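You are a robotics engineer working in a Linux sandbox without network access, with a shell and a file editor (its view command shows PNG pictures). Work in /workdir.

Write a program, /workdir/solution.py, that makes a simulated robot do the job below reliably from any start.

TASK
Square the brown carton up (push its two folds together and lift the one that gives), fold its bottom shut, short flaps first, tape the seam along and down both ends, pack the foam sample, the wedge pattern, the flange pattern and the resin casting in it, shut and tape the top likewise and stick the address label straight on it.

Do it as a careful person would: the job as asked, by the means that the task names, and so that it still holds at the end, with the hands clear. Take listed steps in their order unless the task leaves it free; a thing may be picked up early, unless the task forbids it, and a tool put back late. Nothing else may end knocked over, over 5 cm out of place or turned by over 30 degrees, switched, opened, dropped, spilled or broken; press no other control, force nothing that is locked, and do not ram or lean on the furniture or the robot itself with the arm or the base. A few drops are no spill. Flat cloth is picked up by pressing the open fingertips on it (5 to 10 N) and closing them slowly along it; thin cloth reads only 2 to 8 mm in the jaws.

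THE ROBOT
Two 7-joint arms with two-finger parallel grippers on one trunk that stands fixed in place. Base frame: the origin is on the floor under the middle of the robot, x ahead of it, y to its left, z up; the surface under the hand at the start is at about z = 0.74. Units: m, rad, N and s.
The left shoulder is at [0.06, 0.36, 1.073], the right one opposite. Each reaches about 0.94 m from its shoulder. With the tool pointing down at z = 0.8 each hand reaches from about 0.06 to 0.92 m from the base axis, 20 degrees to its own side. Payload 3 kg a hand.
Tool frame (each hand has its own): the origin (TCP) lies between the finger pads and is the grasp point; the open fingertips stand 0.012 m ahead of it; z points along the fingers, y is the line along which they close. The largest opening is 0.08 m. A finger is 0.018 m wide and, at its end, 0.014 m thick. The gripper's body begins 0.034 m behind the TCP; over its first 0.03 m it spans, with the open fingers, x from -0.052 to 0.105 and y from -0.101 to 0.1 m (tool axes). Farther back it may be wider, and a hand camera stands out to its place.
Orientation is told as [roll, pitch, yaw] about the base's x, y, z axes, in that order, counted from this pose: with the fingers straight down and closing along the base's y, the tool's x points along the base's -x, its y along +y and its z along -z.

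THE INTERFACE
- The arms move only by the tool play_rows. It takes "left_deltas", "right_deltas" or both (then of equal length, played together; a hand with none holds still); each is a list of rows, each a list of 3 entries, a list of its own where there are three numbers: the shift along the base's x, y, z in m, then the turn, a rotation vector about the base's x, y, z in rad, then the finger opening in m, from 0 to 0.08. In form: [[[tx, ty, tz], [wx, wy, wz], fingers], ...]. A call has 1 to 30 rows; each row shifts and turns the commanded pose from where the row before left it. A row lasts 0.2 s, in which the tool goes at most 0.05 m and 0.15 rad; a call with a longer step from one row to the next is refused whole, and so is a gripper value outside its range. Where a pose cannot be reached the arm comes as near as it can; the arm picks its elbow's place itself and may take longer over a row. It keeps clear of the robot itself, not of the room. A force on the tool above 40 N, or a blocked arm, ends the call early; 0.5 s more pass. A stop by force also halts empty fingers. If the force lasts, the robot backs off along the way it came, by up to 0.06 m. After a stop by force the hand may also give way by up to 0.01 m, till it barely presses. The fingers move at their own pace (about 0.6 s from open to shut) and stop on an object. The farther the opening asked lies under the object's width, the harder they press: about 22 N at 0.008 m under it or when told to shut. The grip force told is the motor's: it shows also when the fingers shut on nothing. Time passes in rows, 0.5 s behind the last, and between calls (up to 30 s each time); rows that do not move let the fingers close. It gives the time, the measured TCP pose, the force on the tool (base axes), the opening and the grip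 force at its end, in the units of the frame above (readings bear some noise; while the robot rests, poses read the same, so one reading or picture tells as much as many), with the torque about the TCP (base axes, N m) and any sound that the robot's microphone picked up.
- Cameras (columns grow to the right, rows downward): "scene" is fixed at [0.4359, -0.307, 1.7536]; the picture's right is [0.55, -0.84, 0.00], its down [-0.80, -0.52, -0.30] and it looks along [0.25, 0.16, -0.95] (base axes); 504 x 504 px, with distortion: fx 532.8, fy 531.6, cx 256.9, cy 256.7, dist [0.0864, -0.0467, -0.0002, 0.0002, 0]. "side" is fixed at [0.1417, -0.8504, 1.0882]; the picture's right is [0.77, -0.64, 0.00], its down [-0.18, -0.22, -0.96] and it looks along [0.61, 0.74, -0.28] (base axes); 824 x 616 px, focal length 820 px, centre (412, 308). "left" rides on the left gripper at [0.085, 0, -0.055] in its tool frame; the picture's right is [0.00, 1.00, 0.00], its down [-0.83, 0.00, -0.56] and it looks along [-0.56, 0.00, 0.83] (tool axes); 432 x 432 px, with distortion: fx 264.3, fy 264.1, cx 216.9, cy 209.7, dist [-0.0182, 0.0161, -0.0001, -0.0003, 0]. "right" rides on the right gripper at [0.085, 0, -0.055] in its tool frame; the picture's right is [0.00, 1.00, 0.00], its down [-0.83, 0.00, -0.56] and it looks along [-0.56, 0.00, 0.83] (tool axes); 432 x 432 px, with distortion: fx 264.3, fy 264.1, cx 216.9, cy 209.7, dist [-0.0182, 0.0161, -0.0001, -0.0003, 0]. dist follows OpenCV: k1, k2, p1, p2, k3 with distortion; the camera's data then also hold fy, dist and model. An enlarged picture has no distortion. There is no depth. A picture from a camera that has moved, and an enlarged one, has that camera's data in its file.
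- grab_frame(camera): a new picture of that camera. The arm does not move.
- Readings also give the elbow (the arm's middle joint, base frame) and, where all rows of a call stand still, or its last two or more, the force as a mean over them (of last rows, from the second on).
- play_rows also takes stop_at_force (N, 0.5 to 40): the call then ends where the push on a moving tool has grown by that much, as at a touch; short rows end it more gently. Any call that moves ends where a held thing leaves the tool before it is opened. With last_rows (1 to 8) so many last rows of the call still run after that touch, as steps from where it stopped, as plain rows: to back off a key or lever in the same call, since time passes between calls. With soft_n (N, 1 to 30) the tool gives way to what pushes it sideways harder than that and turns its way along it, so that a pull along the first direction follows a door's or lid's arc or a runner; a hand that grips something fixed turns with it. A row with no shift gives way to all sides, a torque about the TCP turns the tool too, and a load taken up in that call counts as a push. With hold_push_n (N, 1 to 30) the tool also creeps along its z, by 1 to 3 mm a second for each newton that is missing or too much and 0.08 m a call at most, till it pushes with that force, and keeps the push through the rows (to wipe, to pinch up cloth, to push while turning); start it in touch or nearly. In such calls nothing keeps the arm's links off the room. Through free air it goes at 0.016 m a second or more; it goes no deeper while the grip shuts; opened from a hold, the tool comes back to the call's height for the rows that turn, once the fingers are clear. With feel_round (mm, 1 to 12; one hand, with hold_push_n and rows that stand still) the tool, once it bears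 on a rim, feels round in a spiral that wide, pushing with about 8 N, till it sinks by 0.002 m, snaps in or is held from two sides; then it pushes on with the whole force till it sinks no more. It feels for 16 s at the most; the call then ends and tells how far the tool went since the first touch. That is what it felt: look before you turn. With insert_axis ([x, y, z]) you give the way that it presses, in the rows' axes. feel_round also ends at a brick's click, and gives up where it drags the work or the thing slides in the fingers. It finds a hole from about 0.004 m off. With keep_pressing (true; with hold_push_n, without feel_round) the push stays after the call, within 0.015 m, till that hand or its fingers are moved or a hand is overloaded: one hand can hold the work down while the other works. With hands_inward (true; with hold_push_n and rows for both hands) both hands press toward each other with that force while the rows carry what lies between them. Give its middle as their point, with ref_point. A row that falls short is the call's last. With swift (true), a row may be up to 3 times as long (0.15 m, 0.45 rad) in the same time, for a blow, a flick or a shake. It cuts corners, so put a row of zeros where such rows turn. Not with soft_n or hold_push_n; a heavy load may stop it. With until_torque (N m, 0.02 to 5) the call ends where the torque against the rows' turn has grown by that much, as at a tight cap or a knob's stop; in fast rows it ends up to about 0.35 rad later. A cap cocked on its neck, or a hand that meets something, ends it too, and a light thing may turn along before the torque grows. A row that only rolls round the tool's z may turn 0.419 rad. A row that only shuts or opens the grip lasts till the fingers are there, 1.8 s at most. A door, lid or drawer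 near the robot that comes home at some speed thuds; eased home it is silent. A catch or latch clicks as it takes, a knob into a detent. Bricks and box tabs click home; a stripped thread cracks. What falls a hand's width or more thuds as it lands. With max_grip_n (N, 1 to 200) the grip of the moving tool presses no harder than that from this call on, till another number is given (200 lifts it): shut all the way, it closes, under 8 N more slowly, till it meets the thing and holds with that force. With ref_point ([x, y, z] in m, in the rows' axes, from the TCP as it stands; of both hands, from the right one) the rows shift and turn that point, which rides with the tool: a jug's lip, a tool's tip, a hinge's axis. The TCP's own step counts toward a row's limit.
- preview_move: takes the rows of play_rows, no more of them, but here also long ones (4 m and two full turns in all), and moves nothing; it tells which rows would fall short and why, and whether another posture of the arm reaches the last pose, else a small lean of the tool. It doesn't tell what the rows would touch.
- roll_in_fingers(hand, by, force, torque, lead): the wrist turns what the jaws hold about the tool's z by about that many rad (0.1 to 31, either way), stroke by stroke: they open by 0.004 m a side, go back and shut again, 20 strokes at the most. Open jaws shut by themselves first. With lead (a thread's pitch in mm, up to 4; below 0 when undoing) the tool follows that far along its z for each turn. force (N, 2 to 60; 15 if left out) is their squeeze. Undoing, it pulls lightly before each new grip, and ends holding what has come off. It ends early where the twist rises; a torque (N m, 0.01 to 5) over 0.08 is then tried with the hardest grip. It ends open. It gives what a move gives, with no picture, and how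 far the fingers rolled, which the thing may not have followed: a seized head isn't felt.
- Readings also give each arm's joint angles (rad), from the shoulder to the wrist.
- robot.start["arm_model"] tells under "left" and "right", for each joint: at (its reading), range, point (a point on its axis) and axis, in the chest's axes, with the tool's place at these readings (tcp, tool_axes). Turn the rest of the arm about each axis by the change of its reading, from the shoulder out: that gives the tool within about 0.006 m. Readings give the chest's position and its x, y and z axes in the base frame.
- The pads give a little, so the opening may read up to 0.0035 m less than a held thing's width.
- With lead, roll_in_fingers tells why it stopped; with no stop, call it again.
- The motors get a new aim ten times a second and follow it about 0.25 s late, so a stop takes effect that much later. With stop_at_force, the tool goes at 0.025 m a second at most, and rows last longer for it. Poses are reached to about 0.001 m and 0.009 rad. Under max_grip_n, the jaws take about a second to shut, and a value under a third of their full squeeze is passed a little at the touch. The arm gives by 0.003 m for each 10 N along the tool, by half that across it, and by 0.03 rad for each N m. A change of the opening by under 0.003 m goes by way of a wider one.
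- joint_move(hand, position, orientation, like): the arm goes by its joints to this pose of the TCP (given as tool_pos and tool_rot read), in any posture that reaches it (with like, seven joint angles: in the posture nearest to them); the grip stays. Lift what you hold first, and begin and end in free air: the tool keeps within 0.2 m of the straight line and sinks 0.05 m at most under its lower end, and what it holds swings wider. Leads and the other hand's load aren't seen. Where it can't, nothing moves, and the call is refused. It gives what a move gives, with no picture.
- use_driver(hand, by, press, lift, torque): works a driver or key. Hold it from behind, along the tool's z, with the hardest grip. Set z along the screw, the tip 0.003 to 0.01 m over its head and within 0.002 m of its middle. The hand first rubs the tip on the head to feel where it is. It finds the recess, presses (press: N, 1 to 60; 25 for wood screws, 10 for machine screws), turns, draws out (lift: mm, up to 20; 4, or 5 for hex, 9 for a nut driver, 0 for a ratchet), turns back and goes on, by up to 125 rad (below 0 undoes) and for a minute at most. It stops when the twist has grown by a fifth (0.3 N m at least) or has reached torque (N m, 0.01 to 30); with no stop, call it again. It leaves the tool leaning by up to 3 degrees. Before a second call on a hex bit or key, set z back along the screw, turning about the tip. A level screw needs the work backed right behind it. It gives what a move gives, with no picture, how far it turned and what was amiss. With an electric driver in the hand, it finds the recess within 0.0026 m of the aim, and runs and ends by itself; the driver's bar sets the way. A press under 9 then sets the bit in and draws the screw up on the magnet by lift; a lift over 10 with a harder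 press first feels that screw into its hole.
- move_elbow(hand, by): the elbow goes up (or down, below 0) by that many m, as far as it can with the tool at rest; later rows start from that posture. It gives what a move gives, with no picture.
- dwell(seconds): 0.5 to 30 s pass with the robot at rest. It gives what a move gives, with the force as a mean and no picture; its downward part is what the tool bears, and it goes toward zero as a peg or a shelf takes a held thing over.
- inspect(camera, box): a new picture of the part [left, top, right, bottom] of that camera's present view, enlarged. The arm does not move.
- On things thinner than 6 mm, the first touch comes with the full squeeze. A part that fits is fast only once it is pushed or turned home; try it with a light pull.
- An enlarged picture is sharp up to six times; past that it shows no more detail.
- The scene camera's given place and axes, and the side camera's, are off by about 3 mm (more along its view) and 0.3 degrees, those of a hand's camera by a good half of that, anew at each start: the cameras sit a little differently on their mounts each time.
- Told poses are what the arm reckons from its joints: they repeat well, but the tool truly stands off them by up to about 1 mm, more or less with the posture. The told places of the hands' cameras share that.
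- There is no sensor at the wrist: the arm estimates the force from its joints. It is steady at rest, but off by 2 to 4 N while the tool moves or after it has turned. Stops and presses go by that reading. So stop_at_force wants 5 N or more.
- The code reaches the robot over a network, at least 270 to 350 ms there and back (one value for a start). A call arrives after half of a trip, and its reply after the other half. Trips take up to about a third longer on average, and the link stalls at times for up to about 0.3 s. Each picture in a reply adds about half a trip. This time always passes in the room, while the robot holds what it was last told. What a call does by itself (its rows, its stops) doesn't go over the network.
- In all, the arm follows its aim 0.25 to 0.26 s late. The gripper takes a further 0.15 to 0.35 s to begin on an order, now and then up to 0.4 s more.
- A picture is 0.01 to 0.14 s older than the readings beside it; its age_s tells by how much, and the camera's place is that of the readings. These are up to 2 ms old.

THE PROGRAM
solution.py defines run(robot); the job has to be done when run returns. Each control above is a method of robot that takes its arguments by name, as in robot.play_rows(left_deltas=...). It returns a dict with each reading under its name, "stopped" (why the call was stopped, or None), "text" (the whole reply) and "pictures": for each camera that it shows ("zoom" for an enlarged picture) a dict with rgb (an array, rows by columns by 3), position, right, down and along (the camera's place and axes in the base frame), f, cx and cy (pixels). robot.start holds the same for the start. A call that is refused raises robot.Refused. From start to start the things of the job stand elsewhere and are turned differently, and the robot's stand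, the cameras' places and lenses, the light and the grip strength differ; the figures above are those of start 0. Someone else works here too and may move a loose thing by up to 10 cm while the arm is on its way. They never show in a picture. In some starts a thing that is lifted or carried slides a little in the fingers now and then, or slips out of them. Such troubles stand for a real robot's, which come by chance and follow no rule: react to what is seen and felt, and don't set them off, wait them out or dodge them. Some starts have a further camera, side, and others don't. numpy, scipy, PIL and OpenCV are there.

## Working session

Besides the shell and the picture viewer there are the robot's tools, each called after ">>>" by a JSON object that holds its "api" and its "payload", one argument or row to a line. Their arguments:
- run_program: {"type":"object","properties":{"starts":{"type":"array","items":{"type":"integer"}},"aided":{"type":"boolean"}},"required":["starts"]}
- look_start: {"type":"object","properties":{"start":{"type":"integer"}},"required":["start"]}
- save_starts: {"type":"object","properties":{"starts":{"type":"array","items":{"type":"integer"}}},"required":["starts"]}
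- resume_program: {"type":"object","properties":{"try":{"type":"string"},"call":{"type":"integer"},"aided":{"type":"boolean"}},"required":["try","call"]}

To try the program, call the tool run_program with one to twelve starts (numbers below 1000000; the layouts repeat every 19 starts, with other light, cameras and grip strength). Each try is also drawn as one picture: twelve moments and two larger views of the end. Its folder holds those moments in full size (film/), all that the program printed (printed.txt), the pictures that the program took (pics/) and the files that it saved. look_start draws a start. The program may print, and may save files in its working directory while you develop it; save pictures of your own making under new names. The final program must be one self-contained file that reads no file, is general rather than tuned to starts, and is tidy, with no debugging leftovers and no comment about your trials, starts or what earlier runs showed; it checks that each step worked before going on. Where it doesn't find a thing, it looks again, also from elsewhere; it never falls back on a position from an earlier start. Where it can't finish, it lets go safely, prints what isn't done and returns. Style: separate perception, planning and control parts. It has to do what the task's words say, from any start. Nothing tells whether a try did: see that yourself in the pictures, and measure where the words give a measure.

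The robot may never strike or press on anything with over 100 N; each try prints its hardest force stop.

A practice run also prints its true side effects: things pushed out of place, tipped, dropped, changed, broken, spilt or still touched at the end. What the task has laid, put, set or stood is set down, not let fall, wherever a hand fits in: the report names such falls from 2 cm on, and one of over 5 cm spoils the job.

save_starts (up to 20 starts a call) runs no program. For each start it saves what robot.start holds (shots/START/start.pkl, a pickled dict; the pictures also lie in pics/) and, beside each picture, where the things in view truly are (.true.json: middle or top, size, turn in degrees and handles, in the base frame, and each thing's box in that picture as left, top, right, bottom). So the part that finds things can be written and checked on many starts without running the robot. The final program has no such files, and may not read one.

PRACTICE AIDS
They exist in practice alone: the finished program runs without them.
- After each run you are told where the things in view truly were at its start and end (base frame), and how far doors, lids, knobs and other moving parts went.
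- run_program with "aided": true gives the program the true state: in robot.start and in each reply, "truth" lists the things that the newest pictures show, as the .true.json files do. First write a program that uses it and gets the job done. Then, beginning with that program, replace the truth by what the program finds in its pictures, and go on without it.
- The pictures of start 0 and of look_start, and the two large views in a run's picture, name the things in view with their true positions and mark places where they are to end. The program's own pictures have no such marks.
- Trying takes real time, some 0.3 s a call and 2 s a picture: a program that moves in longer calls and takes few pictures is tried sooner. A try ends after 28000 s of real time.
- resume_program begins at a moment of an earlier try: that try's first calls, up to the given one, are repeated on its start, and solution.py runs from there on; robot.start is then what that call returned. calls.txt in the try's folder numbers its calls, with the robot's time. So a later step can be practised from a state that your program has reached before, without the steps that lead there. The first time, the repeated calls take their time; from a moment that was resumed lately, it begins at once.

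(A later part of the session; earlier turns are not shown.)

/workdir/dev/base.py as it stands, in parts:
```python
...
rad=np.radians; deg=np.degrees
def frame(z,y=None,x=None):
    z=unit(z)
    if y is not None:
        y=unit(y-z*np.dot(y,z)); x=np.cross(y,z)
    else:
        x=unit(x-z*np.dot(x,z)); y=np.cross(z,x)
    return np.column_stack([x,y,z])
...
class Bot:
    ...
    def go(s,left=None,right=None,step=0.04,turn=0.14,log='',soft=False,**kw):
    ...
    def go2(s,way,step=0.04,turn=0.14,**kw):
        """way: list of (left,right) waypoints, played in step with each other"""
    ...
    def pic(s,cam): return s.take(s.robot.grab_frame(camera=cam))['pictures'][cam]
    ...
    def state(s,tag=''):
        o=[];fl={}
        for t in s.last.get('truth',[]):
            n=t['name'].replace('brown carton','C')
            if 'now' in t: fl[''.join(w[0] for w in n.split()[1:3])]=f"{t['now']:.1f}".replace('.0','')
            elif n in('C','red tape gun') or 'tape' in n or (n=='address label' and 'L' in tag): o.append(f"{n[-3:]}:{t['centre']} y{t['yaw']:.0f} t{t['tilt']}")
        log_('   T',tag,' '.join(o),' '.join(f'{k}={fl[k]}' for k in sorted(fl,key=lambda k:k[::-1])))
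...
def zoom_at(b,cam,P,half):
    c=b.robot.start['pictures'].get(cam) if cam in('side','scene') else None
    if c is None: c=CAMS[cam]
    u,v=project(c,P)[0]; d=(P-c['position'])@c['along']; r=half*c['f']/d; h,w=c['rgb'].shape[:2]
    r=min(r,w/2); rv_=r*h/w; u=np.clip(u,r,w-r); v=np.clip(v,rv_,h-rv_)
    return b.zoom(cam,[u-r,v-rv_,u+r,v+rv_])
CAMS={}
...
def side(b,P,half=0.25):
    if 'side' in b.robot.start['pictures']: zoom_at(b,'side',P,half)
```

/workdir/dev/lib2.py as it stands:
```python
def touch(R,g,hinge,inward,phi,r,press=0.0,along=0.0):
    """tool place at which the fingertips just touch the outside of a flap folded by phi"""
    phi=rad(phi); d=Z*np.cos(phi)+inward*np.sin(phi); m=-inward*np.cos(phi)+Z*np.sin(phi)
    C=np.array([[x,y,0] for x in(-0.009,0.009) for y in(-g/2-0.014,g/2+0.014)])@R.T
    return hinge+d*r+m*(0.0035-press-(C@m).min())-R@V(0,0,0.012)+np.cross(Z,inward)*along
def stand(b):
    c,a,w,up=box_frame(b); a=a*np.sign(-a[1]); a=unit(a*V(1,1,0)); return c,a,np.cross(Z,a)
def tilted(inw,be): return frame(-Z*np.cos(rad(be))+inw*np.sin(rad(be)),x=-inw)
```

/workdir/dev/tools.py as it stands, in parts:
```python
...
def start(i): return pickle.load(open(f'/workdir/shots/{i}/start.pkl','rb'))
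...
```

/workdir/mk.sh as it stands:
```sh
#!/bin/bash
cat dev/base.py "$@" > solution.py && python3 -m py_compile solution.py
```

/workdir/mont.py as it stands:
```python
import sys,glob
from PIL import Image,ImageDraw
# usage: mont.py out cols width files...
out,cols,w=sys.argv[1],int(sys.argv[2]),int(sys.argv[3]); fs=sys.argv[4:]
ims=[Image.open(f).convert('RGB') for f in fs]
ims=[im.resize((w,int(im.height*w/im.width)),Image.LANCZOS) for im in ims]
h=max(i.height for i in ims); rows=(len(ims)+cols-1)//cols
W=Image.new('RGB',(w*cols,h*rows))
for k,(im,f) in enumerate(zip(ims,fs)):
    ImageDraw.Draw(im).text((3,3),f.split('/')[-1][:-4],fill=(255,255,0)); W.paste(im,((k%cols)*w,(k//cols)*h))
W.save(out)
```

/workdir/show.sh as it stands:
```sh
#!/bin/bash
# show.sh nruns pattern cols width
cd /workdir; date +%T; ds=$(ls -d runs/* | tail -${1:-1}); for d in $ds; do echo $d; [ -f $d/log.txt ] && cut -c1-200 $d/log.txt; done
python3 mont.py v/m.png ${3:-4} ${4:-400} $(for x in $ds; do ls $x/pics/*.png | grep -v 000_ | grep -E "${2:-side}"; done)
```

View /workdir/v/m.png

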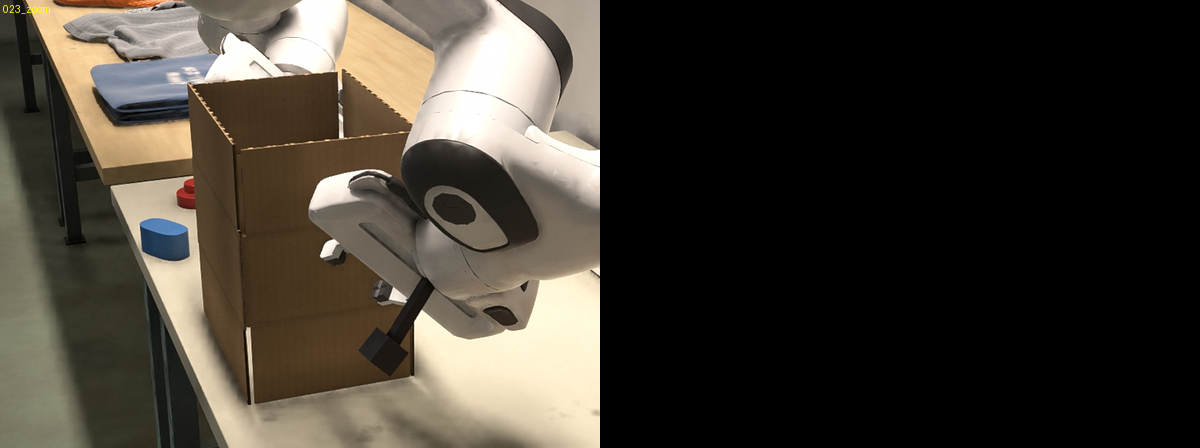

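```bash
cd /workdir
python3 - <<'E'
s=open('/workdir/dev/base.py').read()
s=s.replace("""    if 'side' in b.robot.start['pictures']: zoom_at(b,'side',P,half)""","""    if 'side' not in b.robot.start['pictures'] and 'side' not in CAMS:
        try: CAMS['side']=b.pic('side')
        except b.robot.Refused: return
    zoom_at(b,'side',P,half)""")
open('/workdir/dev/base.py','w').write(s)
E
cat >> dev/lib2.py <<'E'
def short_flaps(b,c,a,w,over=130,back=60):
    H={s:c-s*a*0.11+Z*0.044-w*0.03 for s in(1,-1)}
    def S(phi,press=0.0025,up=0):
        be=rad(np.interp(phi,[90,130],[40,30])); r=np.interp(phi,[60,90,130],[0.052,0.045,0.036]); o=[]
        for s in(1,-1):
            R=frame(-Z*np.cos(be)+s*a*np.sin(be),x=-w); o.append((touch(R,0.0,H[s],s*a,phi,r,press)+Z*up,R,0.0))
        return o
    b.go2([S(0,-0.06,0.02),S(0,-0.006)]+[S(p) for p in range(0,91,9)]); b.state('90')
    b.go2([S(p) for p in np.linspace(97,over,6)]); b.state(str(over)); side(b,c+Z*0.05,0.2)
    b.go2([S(p,0) for p in np.linspace(over-10,back,7)]+[S(20,0,0.02),S(0,-0.03,0.08)]); b.state('free')
def long_flaps(b,c,a,w,stages,off=0.055):
    def S(phi,press=0.002,up=0):
        o=[]
        for s in(1,-1):
            R=tilted(s*a,22); o.append((touch(R,0.0,c-s*w*0.08+Z*0.048-s*a*off,s*w,phi,np.interp(phi,[0,60,90],[0.066,0.062,0.055]),press)+Z*up,R,0.0))
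        return o
    b.go2([S(0,-0.015,0.06),S(0,-0.015),S(0,-0.002)])
    for P in stages:
        b.go2([S(p) for p in P]); b.state(str(P[-1]))
        if b.truth['brown carton front bottom flap']['now']<P[-1]-15: break
    side(b,c+Z*0.05,0.2)
    b.go2([S(P[-1]*k,0) for k in(0.85,0.7,0.55,0.4)]+[S(P[-1]*0.4,-0.01,0.05)]); b.state('free')
E
cat > dev/e5.py <<'E'
def main(b,n):
    b.pic('scene'); c,a,w=stand(b)
    short_flaps(b,c,a,w); c,a,w=stand(b)
    long_flaps(b,c,a,w,[[3,6,10,15],[20,25,30],[40,50,60],[70,80,90]]); side(b,c+Z*0.05,0.2)
E
./mk.sh dev/lib1.py dev/lib2.py dev/e5.py
```

```text
(no output)
```

>>> {"api": "resume_program", "payload": {
  "try": "012_start3",
  "call": 16,
  "aided": true
}}

```text
start 3: the program ran to its end; ended at 74 s after 9 calls; force stops 1, the hardest at 45 N; side effects: parcel back bottom is still touched; parcel front bottom is still touched; picture: runs/014_start3/film.png
truly, at the start (base frame, m): brown carton middle [0.65, -0.22, 0.742], turned -90.0 degrees; foam sample middle [0.761, -0.072, 0.755], turned -11.0 degrees; brown carton inside top [0.608, -0.22, 0.823], turned -90.0 degrees; wedge pattern middle [0.612, 0.115, 0.753], turned -134.0 degrees; flange pattern middle [0.59, -0.012, 0.755], turned 66.0 degrees; resin casting middle [0.489, 0.086, 0.757], turned 122.0 degrees; address label middle [0.805, 0.04, 0.815], turned -90.0 degrees; brown carton back bottom flap middle [0.561, -0.38, 0.751], turned to 0.0 degrees (shut 90.0, open 0.0); brown carton right bottom flap middle [0.565, -0.41, 0.745], turned to -0.0 degrees (shut 90.0, open 0.0); brown carton back wall middle [0.65, -0.38, 0.751], turned to 178.0 degrees (shut 90.0, open 0.0); brown carton right wall middle [0.65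, -0.41, 0.745], turned to 2.0 degrees (shut 90.0, open 0.0); brown carton front bottom flap middle [0.561, -0.22, 0.742], turned to 0.0 degrees (shut 90.0, open 0.0); brown carton left bottom flap middle [0.565, -0.19, 0.748], turned to 0.0 degrees (shut 90.0, open 0.0); brown carton back top flap middle [0.739, -0.38, 0.751], turned to 0.0 degrees (shut 90.0, open 0.0); brown carton right top flap middle [0.735, -0.41, 0.745], turned to -0.0 degrees (shut 90.0, open 0.0); brown carton left wall middle [0.65, -0.19, 0.748], turned to 2.0 degrees (shut 90.0, open 0.0)
truly, at the end (base frame, m): brown carton middle [0.497, -0.187, 0.869], turned -104.0 degrees; foam sample middle [0.761, -0.072, 0.755], turned -11.0 degrees; brown carton inside top [0.577, -0.207, 0.911], turned -104.0 degrees; wedge pattern middle [0.612, 0.115, 0.753], turned -134.0 degrees; flange pattern middle [0.56, 0.241, 0.755], turned 66.0 degrees; resin casting middle [0.489, 0.086, 0.757], turned 122.0 degrees; address label middle [0.805, 0.04, 0.815], turned -90.0 degrees; brown carton front bottom flap middle [0.501, -0.188, 0.958], turned to 6.3 degrees (shut 90.0, open 0.0); brown carton back bottom flap middle [0.652, -0.225, 0.958], turned to 5.9 degrees (shut 90.0, open 0.0); brown carton left bottom flap middle [0.595, -0.134, 0.93], turned to 65.9 degrees (shut 90.0, open 0.0); brown carton right bottom flap middle [0.559, -0.279, 0.929], turned to 67.5 degrees (shut 90.0, open 0.0); brown carton back wall middle [0.656, -0.226, 0.869], turned to 90.0 degrees (shut 90.0, open 0.0); brown carton left wall middle [0.604, -0.098, 0.869], turned to 90.0 degrees (shut 90.0, open 0.0); brown carton right wall middle [0.55, -0.315, 0.869], turned to 90.0 degrees (shut 90.0, open 0.0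); brown carton front top flap middle [0.497, -0.187, 0.78], turned to -1.0 degrees (shut 90.0, open 0.0); brown carton back top flap middle [0.656, -0.226, 0.78], turned to 0.5 degrees (shut 90.0, open 0.0)
truly, parts that move: brown carton back bottom flap turns from 90 (shut) to 0 (open) degrees: 0 at the start, 0 to 6.1 on the way, 5.9 at the end; brown carton right bottom flap turns from 90 (shut) to 0 (open) degrees: -0 at the start, -0 to 124.1 on the way, 67.5 at the end; brown carton back wall turns from 90 (shut) to 0 (open) degrees: 178 at the start, 90 to 178 on the way, 90 at the end; brown carton right wall turns from 90 (shut) to 0 (open) degrees: 2 at the start, 2 to 90 on the way, 90 at the end; brown carton front bottom flap turns from 90 (shut) to 0 (open) degrees: 0 at the start, 0 to 6.4 on the way, 6.3 at the end; brown carton left bottom flap turns from 90 (shut) to 0 (open) degrees: 0 at the start, 0 to 121.6 on the way, 65.9 at the end; brown carton back top flap turns from 90 (shut) to 0 (open) degrees: 0 at the start, 0 to 0.5 on the way, 0.5 at the end; brown carton right top flap turns from 90 (shut) to 0 (open) degrees: -0 at the start, -0 to -0 on the way, -0 at the end
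```

```bash
cd /workdir && sed -i 's/grep -v 000_/grep -v 000_ | tail -n +${5:-1}/' show.sh; ./show.sh 1 zoom 3 500 3 | cut -c1-150
```

```text
05:54:34
runs/014_start3
[59]  l p549,-129,934 e-0.4,-1.9,2.3 a4 F1,-2,6 M-0.0,-0.1,-0.0 w0.0  
[59]  r p546,-270,934 e-0.6,2.1,2.2 a2 F-3,4,9 M-0.2,-0.2,-0.2 w0.0  
   T 90 C:[0.496, -0.198, 0.869] y-91 t90 bb=0 fb=0.2 lb=87.5 rb=87.6 lt=0 rt=-0 bw=90.9 lw=89.1 rw=89.1
[61]  l p548,-124,913 e-1.5,-3.2,1.8 a8 F-2,-7,1 M-0.1,-0.3,0.1 w0.0  
[61]  r p546,-276,912 e-0.3,3.2,0.8 a6 F-0,8,6 M-0.2,-0.1,-0.0 w0.0  
   T 130 C:[0.496, -0.197, 0.869] y-91 t90 bb=0 fb=0.2 lb=121.5 rb=124.1 lt=0 rt=-0 bw=91.2 lw=88.8 rw=88.8
[65]  l p550,-38,1054 e-0.1,-0.4,-0.6 a3 F0,0,-1 M-0.0,0.1,-0.1 w0.0  
[65]  r p544,-362,1055 e-0.4,-0.8,0.4 a5 F-1,-0,2 M-0.1,-0.0,-0.1 w0.0  
   T free C:[0.496, -0.197, 0.869] y-91 t90 bb=0 fb=0.2 lb=65.8 rb=67.4 lt=0 rt=-0 bw=91.4 lw=88.6 rw=88.6
[71]  l p478,-139,994 e-1.3,0.5,0.2 a3 F-3,0,5 M0.3,-0.5,-0.3 w0.0  
[71]  r p676,-263,995 e-0.6,-1.2,0.7 a5 F1,3,0 M-0.4,0.0,0.1 w0.0  
[72]  l p496,-137,995 e-4.7,2.1,0.2 a10 F-14,10,8 M0.2,-0.3,-0.3 w0.0  
[72]  r p658,-268,996 e2.7,-6.3,1.2 a16 F12,-6,-0 M-0.4,-0.1,0.1 w0.0  
   T 15 C:[0.495, -0.193, 0.869] y-97 t90 bb=6 fb=6.3 lb=65.8 rb=67.5 bt=0.3 ft=-1 bw=90 lw=90 rw=90
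[74]  l p501,-134,995 e-16.3,6.1,4.1 a22 F-13,8,8 M0.4,-0.3,-0.3 w11.0  STOP stopped in row 3 (left hand): the force on the tool passed its limit a
[74]  r p652,-281,997 e14.4,-20.0,5.4 a41 F10,-7,-0 M-0.4,-0.1,0.1 w0.0  STOP stopped in row 3 (left hand): the force on the tool passed its limit a
   T abort C:[0.501, -0.187, 0.869] y-105 t90 bb=6.1 fb=6.4 lb=65.9 rb=67.5 bt=0.5 ft=-3.4 bw=90 lw=90 rw=90
wall 55.1925950050354
```

View /workdir/v/m.png

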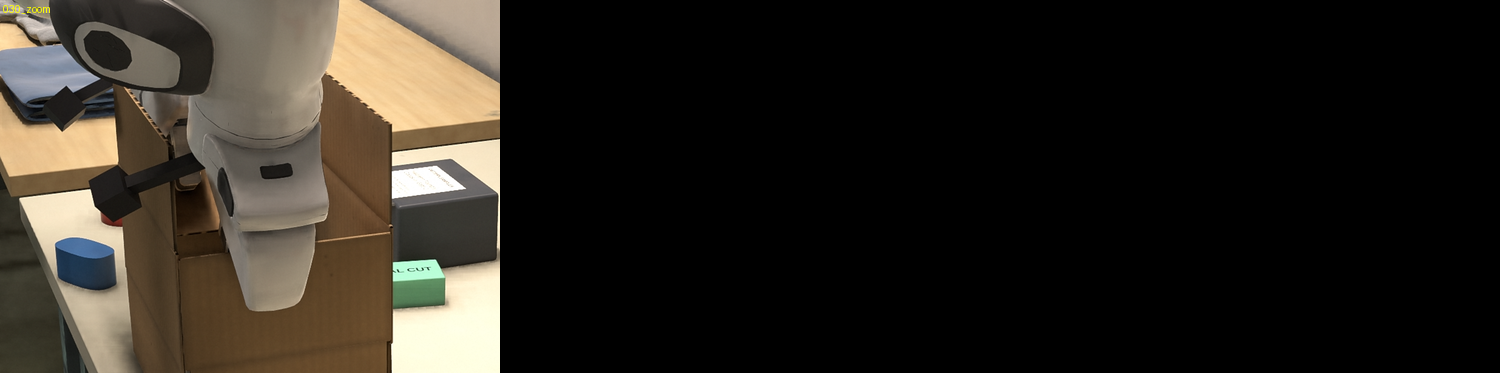

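```bash
cd /workdir
cat >> dev/lib2.py <<'E'
def long_flaps(b,c,a,w):
    RA=frame(-Z,x=w); pA=c+w*0.04+Z*(0.044+0.0035+0.012-0.009)
    def S(s,phi,press=0.002,up=0):
        R=tilted(s*w,42); return touch(R,0.0,c-s*w*0.08+Z*0.048-s*a*0.06,s*w,phi,np.interp(phi,[0,60,90],[0.064,0.06,0.052]),press)+Z*up,R,0.0
    b.go(right=[(pA+Z*0.14+a*0.05,RA,0.08),(pA+Z*0.11,),(pA+Z*0.05,None,None,3),(pA,None,None,5)],left=[(S(1,0,-0.04,0.07)[0]-a*0.08,S(1,0)[1]),S(1,0,-0.03),S(1,0,-0.006)]); b.state('held')
    b.go(left=[S(1,p) for p in range(0,46,5)]); b.state('45'); side(b,c+Z*0.05,0.2)
    b.go(left=[S(1,p) for p in range(54,91,9)]+[S(1,90,0.005)]); b.state('90')
    b.go(right=[(pA+Z*0.05,None,None,3),(pA+Z*0.11,),S(-1,0,-0.02,0.06),S(-1,0,-0.02),S(-1,0,-0.004)]); b.state('A out')
    b.go(right=[S(-1,p) for p in range(0,91,7)]+[S(-1,90,0.005)]); b.state('shut'); side(b,c+Z*0.05,0.2)
    b.go2([(S(1,p,0),S(-1,p,0)) for p in(88,76,64,52,40)]+[(S(1,35,-0.02,0.02),S(-1,35,-0.02,0.02))]); b.state('free')
E
cat > dev/e5.py <<'E'
def main(b,n):
    b.pic('scene'); c,a,w=stand(b); b.showq=True
    short_flaps(b,c,a,w,over=125); c,a,w=stand(b)
    long_flaps(b,c,a,w); side(b,c+Z*0.05,0.2)
E
sed -i "s/b.state(str(over)); side(b,c+Z\*0.05,0.2)/b.state(str(over))/" dev/lib2.py
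./mk.sh dev/lib1.py dev/lib2.py dev/e5.py
```

```text
(no output)
```

>>> {"api": "resume_program", "payload": {
  "try": "012_start3",
  "call": 16,
  "aided": true
}}

```text
start 3: the program ran to its end; ended at 77 s after 7 calls; force stops 0; side effects: parcel left bottom is still touched; parcel right bottom is still touched; parcel front bottom is still touched; picture: runs/015_start3/film.png
truly, at the start (base frame, m): brown carton middle [0.65, -0.22, 0.742], turned -90.0 degrees; foam sample middle [0.761, -0.072, 0.755], turned -11.0 degrees; brown carton inside top [0.608, -0.22, 0.823], turned -90.0 degrees; wedge pattern middle [0.612, 0.115, 0.753], turned -134.0 degrees; flange pattern middle [0.59, -0.012, 0.755], turned 66.0 degrees; resin casting middle [0.489, 0.086, 0.757], turned 122.0 degrees; address label middle [0.805, 0.04, 0.815], turned -90.0 degrees; brown carton back bottom flap middle [0.561, -0.38, 0.751], turned to 0.0 degrees (shut 90.0, open 0.0); brown carton right bottom flap middle [0.565, -0.41, 0.745], turned to -0.0 degrees (shut 90.0, open 0.0); brown carton back wall middle [0.65, -0.38, 0.751], turned to 178.0 degrees (shut 90.0, open 0.0); brown carton right wall middle [0.65, -0.41, 0.745], turned to 2.0 degrees (shut 90.0, open 0.0); brown carton front bottom flap middle [0.561, -0.22, 0.742], turned to 0.0 degrees (shut 90.0, open 0.0); brown carton left bottom flap middle [0.565, -0.19, 0.748], turned to 0.0 degrees (shut 90.0, open 0.0); brown carton back top flap middle [0.739, -0.38, 0.751], turned to 0.0 degrees (shut 90.0, open 0.0); brown carton right top flap middle [0.735, -0.41, 0.745], turned to -0.0 degrees (shut 90.0, open 0.0); brown carton left wall middle [0.65, -0.19, 0.748], turned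 to 2.0 degrees (shut 90.0, open 0.0)
truly, at the end (base frame, m): brown carton middle [0.496, -0.197, 0.869], turned -90.0 degrees; foam sample middle [0.761, -0.072, 0.755], turned -11.0 degrees; wedge pattern middle [0.612, 0.115, 0.753], turned -134.0 degrees; flange pattern middle [0.56, 0.241, 0.755], turned 66.0 degrees; resin casting middle [0.489, 0.086, 0.757], turned 122.0 degrees; address label middle [0.805, 0.04, 0.815], turned -90.0 degrees; brown carton back bottom flap middle [0.66, -0.203, 0.958], turned to 0.0 degrees (shut 90.0, open 0.0); brown carton back wall middle [0.66, -0.203, 0.869], turned to 91.9 degrees (shut 90.0, open 0.0); brown carton front bottom flap middle [0.497, -0.197, 0.958], turned to 1.2 degrees (shut 90.0, open 0.0); brown carton right bottom flap middle [0.579, -0.272, 0.909], turned to 96.4 degrees (shut 90.0, open 0.0); brown carton left bottom flap middle [0.577, -0.129, 0.909], turned to 96.3 degrees (shut 90.0, open 0.0); brown carton right wall middle [0.578, -0.312, 0.869], turned to 88.1 degrees (shut 90.0, open 0.0); brown carton left wall middle [0.579, -0.088, 0.869], turned to 88.1 degrees (shut 90.0, open 0.0); brown carton back top flap middle [0.66, -0.203, 0.78], turned to 0.2 degrees (shut 90.0, open 0.0); brown carton right top flap middle [0.577, -0.312, 0.784], turned to -0.0 degrees (shut 90.0, open 0.0); brown carton left top flap middle [0.579, -0.088, 0.784], turned to 0.0 degrees (shut 90.0, open 0.0)
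truly, parts that move: brown carton back bottom flap turns from 90 (shut) to 0 (open) degrees: 0 at the start, 0 to 0 on the way, 0 at the end; brown carton right bottom flap turns from 90 (shut) to 0 (open) degrees: -0 at the start, -0 to 119 on the way, 96.4 at the end; brown carton back wall turns from 90 (shut) to 0 (open) degrees: 178 at the start, 90.5 to 178 on the way, 91.9 at the end; brown carton right wall turns from 90 (shut) to 0 (open) degrees: 2 at the start, 2 to 89.5 on the way, 88.1 at the end; brown carton front bottom flap turns from 90 (shut) to 0 (open) degrees: 0 at the start, 0 to 1.2 on the way, 1.2 at the end; brown carton left bottom flap turns from 90 (shut) to 0 (open) degrees: 0 at the start, 0 to 117.3 on the way, 96.3 at the end; brown carton back top flap turns from 90 (shut) to 0 (open) degrees: 0 at the start, 0 to 0.4 on the way, 0.2 at the end; brown carton right top flap turns from 90 (shut) to 0 (open) degrees: -0 at the start, -0 to -0 on the way, -0 at the end
```

```bash
cd /workdir && ./show.sh 1 zoom 3 500 3 | cut -c1-170 | tail -n +9; cat $(ls -d runs/* | tail -1)/calls.txt | tail -3
```

```text
[65]  l p550,-38,1054 e-0.5,-0.4,-0.2 a7 F-0,1,-0 M-0.1,0.1,-0.1 w0.0 q-0.4,0.2,1.0,2.1,0.7,0.6,0.1 
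[65]  r p545,-362,1053 e0.4,-0.7,-0.8 a4 F-2,0,2 M-0.1,-0.2,-0.2 w0.0 q-0.5,-0.1,0.3,2.3,0.7,1.3,-0.6 
   T free C:[0.496, -0.198, 0.869] y-90 t90 bb=0 fb=0.2 lb=60.1 rb=61.4 lt=0 rt=-0 bw=91.5 lw=88.5 rw=88.5
[75]  l p472,-140,990 e-1.0,0.3,0.1 a4 F0,1,0 M-0.1,0.0,0.0 w0.0 q-1.2,-0.5,2.1,2.1,-0.4,0.4,1.4 
[75]  r p617,-201,921 e-0.4,-0.9,1.6 a4 F0,2,6 M-0.3,0.0,0.2 w80.0 q-0.3,0.4,0.6,2.1,-0.3,0.8,-2.7 
   T held C:[0.496, -0.197, 0.869] y-90 t90 bb=0 fb=0.2 lb=96.5 rb=96.5 bt=0 rt=-0 bw=91.9 lw=88.1 rw=88.1
[77]  l p482,-140,990 e-49.6,0.4,19.7 a4 F-1,1,-0 M-0.1,-0.0,-0.0 w0.0 q-1.2,-0.5,2.1,2.1,-0.4,0.4,1.4 
   > left hand out of reach, approached as far as the arm can: row 2 (row 2: the arm would meet the other arm; short by 0.005 m and 0.0 rad)
   T abort C:[0.496, -0.197, 0.869] y-90 t90 bb=0 fb=1.2 lb=96.3 rb=96.4 bt=0.2 rt=-0 bw=91.9 lw=88.1 rw=88.1
wall 40.344088077545166
21 72.6 s play_rows
22 74.9 s play_rows
23 76.9 s play_rowsTraceback (most recent call last):
  File "/workdir/mont.py", line 7, in <module>
    h=max(i.height for i in ims); rows=(len(ims)+cols-1)//cols
ValueError: max() iterable argument is empty
```

View /workdir/v/m.png

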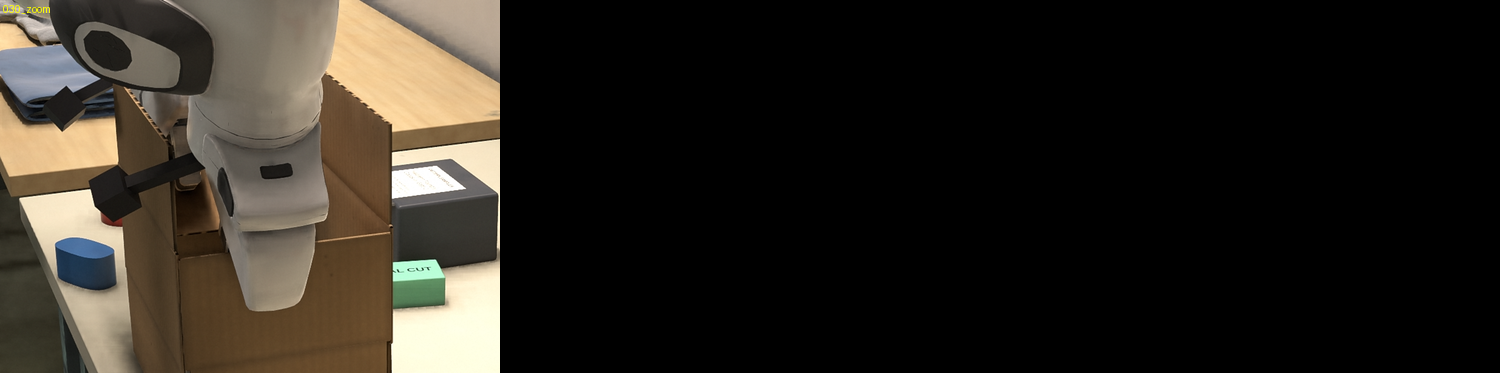

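```bash
cd /workdir && ls runs/015_start3/film; python3 mont.py v/m.png 2 500 $(ls runs/015_start3/film/*.png | tail -3)
```

```text
00_53s.png
01_53s.png
02_54s.png
03_54s.png
04_59s.png
05_59s.png
06_65s.png
07_65s.png
08_73s.png
09_73s.png
10_77s.png
11_77s.png
```

View /workdir/v/m.png

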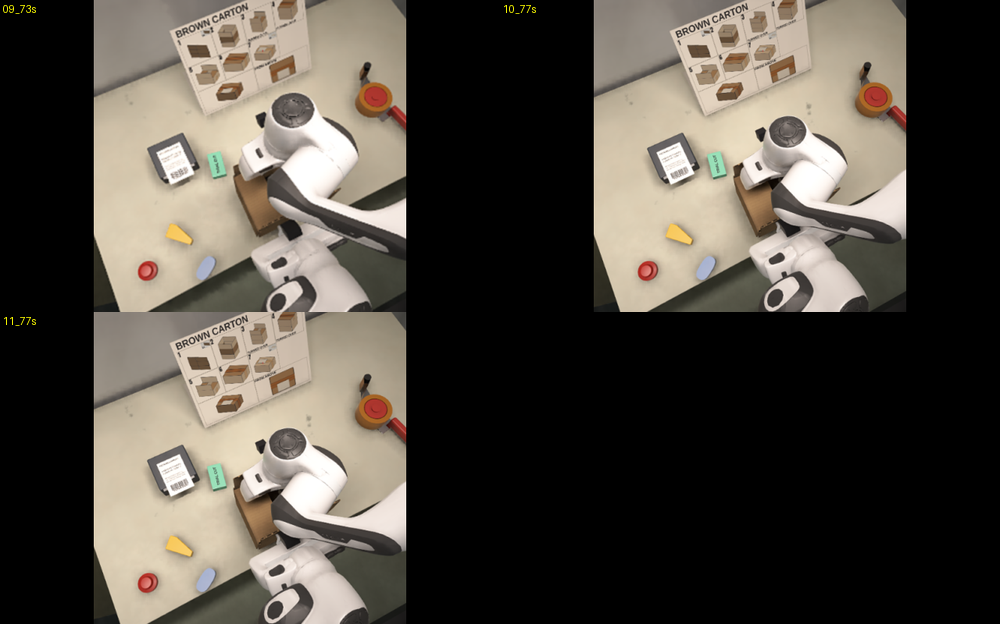

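```bash
cd /workdir && python3 - <<'E'
s=open('dev/lib2.py').read()
s=s[:s.rindex("def long_flaps")]
i=s.index("def long_flaps"); s=s[:i]
s+='''def long_flaps(b,c,a,w):
    RA=frame(-Z,x=-w); pA=c-w*0.042+Z*(0.044+0.0035+0.012-0.011)
    def S(s,phi,press=0.002,up=0):
        R=tilted(s*(w*np.cos(rad(45))+a*np.sin(rad(45))),32); return touch(R,0.0,c-s*w*0.08+Z*0.048-s*a*0.075,s*w,phi,np.interp(phi,[0,60,90],[0.064,0.06,0.052]),press)+Z*up,R,0.0
    b.go(left=[(pA+Z*0.14-a*0.05,RA,0.08),(pA+Z*0.11,),(pA+Z*0.05,None,None,3),(pA,None,None,5)],right=[(S(-1,0,-0.04,0.07)[0]+a*0.12,S(-1,0)[1]),S(-1,0,-0.03),S(-1,0,-0.006)]); b.state('held')
    b.go(right=[S(-1,p) for p in range(0,46,5)]); b.state('45'); side(b,c+Z*0.05,0.2)
    b.go(left=[(pA+Z*0.05,None,None,3),(pA+Z*0.11,),S(1,0,-0.03,0.07),S(1,0,-0.02),S(1,0,-0.004)]); b.state('A out')
    b.go(right=[S(-1,p) for p in range(54,91,9)]+[S(-1,90,0.005)]); b.state('90')
    b.go(left=[S(1,p) for p in range(0,91,7)]+[S(1,90,0.005)]); b.state('shut'); side(b,c+Z*0.05,0.2)
    b.go2([(S(1,p,0),S(-1,p,0)) for p in(88,76,64,52,40)]+[(S(1,35,-0.02,0.02),S(-1,35,-0.02,0.02))]); b.state('free')
'''
open('dev/lib2.py','w').write(s)
E
cat > dev/e5.py <<'E'
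def main(b,n):
    b.pic('scene'); c,a,w=stand(b); b.showq=True
    long_flaps(b,c,a,w); side(b,c+Z*0.05,0.2)
E
./mk.sh dev/lib1.py dev/lib2.py dev/e5.py; cat runs/015_start3/calls.txt | tail -7
```

```text
17 53.8 s grab_frame
18 59.2 s play_rows
19 61.2 s play_rows
20 65.0 s play_rows
21 72.6 s play_rows
22 74.9 s play_rows
23 76.9 s play_rows
```

>>> {"api": "resume_program", "payload": {
  "try": "015_start3",
  "call": 20,
  "aided": true
}}

```text
start 3: the program ran to its end; ended at 85 s after 8 calls; force stops 1, the hardest at 42 N; side effects: parcel back bottom is still touched; parcel front bottom is still touched; picture: runs/016_start3/film.png
truly, at the start (base frame, m): brown carton middle [0.65, -0.22, 0.742], turned -90.0 degrees; foam sample middle [0.761, -0.072, 0.755], turned -11.0 degrees; brown carton inside top [0.608, -0.22, 0.823], turned -90.0 degrees; wedge pattern middle [0.612, 0.115, 0.753], turned -134.0 degrees; flange pattern middle [0.59, -0.012, 0.755], turned 66.0 degrees; resin casting middle [0.489, 0.086, 0.757], turned 122.0 degrees; address label middle [0.805, 0.04, 0.815], turned -90.0 degrees; brown carton back bottom flap middle [0.561, -0.38, 0.751], turned to 0.0 degrees (shut 90.0, open 0.0); brown carton right bottom flap middle [0.565, -0.41, 0.745], turned to -0.0 degrees (shut 90.0, open 0.0); brown carton back wall middle [0.65, -0.38, 0.751], turned to 178.0 degrees (shut 90.0, open 0.0); brown carton right wall middle [0.65, -0.41, 0.745], turned to 2.0 degrees (shut 90.0, open 0.0); brown carton front bottom flap middle [0.561, -0.22, 0.742], turned to 0.0 degrees (shut 90.0, open 0.0); brown carton left bottom flap middle [0.565, -0.19, 0.748], turned to 0.0 degrees (shut 90.0, open 0.0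); brown carton back top flap middle [0.739, -0.38, 0.751], turned to 0.0 degrees (shut 90.0, open 0.0); brown carton right top flap middle [0.735, -0.41, 0.745], turned to -0.0 degrees (shut 90.0, open 0.0); brown carton left wall middle [0.65, -0.19, 0.748], turned to 2.0 degrees (shut 90.0, open 0.0)
truly, at the end (base frame, m): brown carton middle [0.532, -0.131, 0.87], turned -137.0 degrees; foam sample middle [0.761, -0.072, 0.755], turned -11.0 degrees; brown carton inside top [0.587, -0.191, 0.911], turned -137.0 degrees; wedge pattern middle [0.612, 0.115, 0.753], turned -134.0 degrees; flange pattern middle [0.56, 0.241, 0.755], turned 66.0 degrees; resin casting middle [0.489, 0.086, 0.757], turned 122.0 degrees; address label middle [0.805, 0.04, 0.815], turned -90.0 degrees; brown carton front bottom flap middle [0.534, -0.133, 0.958], turned to 3.9 degrees (shut 90.0, open 0.0); brown carton back bottom flap middle [0.638, -0.246, 0.957], turned to 11.0 degrees (shut 90.0, open 0.0); brown carton back wall middle [0.643, -0.251, 0.869], turned to 90.0 degrees (shut 90.0, open 0.0); brown carton right bottom flap middle [0.534, -0.24, 0.923], turned to 76.3 degrees (shut 90.0, open 0.0); brown carton left bottom flap middle [0.641, -0.143, 0.923], turned to 76.9 degrees (shut 90.0, open 0.0); brown carton right wall middle [0.505, -0.267, 0.869], turned to 90.0 degrees (shut 90.0, open 0.0); brown carton back top flap middle [0.643, -0.251, 0.78], turned to -0.2 degrees (shut 90.0, open 0.0); brown carton left wall middle [0.67, -0.116, 0.869], turned to 90.0 degrees (shut 90.0, open 0.0); brown carton right top flap middle [0.505, -0.266, 0.784], turned to -0.0 degrees (shut 90.0, open 0.0)
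truly, parts that move: brown carton back bottom flap turns from 90 (shut) to 0 (open) degrees: 0 at the start, 0 to 30.4 on the way, 11 at the end; brown carton right bottom flap turns from 90 (shut) to 0 (open) degrees: -0 at the start, -0 to 119 on the way, 76.3 at the end; brown carton back wall turns from 90 (shut) to 0 (open) degrees: 178 at the start, 87.7 to 178 on the way, 90 at the end; brown carton right wall turns from 90 (shut) to 0 (open) degrees: 2 at the start, 2 to 92.3 on the way, 90 at the end; brown carton front bottom flap turns from 90 (shut) to 0 (open) degrees: 0 at the start, 0 to 10.9 on the way, 3.9 at the end; brown carton left bottom flap turns from 90 (shut) to 0 (open) degrees: 0 at the start, 0 to 117.3 on the way, 76.9 at the end; brown carton back top flap turns from 90 (shut) to 0 (open) degrees: 0 at the start, -9.3 to 0.5 on the way, -0.2 at the end; brown carton right top flap turns from 90 (shut) to 0 (open) degrees: -0 at the start, -0 to -0 on the way, -0 at the end
```

```bash
cd /workdir && ./show.sh 1 zoom 3 500 3 | cut -c1-170 ; cat $(ls -d runs/* | tail -1)/calls.txt | tail -3
```

```text
06:01:57
runs/016_start3
[72]  l p536,-200,919 e-0.2,-0.1,1.4 a6 F0,1,4 M-0.1,-0.0,0.2 w80.0 q0.5,0.8,0.5,1.4,-0.4,1.1,1.1 
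[72]  r p687,-279,991 e0.2,0.4,-0.6 a2 F-1,3,2 M-0.4,-0.2,0.2 w0.0 q-0.4,0.7,0.6,1.4,0.1,1.5,-2.3 
   T held C:[0.496, -0.196, 0.869] y-91 t90 bb=0 fb=0.2 lb=97.7 rb=98.2 ft=1.1 lt=0 rt=-0 bw=92 lw=88 rw=88
[75]  r p627,-278,980 e1.2,1.3,3.0 a4 F4,4,10 M-0.4,0.0,0.3 w0.0 q-0.5,0.5,0.6,1.8,0.2,1.4,-2.3 
   T 45 C:[0.484, -0.194, 0.869] y-96 t90 bb=30.3 fb=0.2 lb=97.9 rb=98.5 bt=0.5 ft=2.8 rt=-0 bw=87.7 lw=92.3 rw=92.3
[80]  l p470,-119,991 e-0.2,1.4,-0.1 a7 F-4,3,3 M0.1,-0.2,-0.2 w0.0 q0.2,0.3,0.6,2.2,-0.7,0.2,0.6 
   T A out C:[0.47, -0.176, 0.869] y-102 t90 bb=11 fb=6.8 lb=76.9 rb=76.4 bt=-0.2 ft=0.4 rt=-0 bw=90 lw=90 rw=90
[82]  r p614,-281,936 e3.7,-1.7,5.3 a2 F9,-2,16 M-0.3,-0.0,0.4 w0.0 q-0.5,0.5,0.6,1.9,0.1,1.3,-2.4 
   T 90 C:[0.461, -0.168, 0.869] y-107 t90 bb=11.1 fb=10.9 lb=76.9 rb=76.5 bt=-9.3 ft=3.2 rt=-0 bw=90 lw=90 rw=90
[85]  l p535,-112,979 e-9.8,8.3,48.2 a13 F-1,3,3 M0.0,0.1,-0.3 w14.0 q0.2,0.4,0.6,2.1,-0.7,0.2,0.5 STOP stopped in row 10 (left hand): the force on the tool passed its li
   T abort C:[0.528, -0.135, 0.869] y-135 t90 bb=11 fb=5.4 lb=77 rb=76.3 bt=-0.4 ft=-1.4 rt=-0 bw=90 lw=90 rw=90
wall 48.663891553878784
26 79.7 s play_rows
27 81.8 s play_rows
28 84.6 s play_rows
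```

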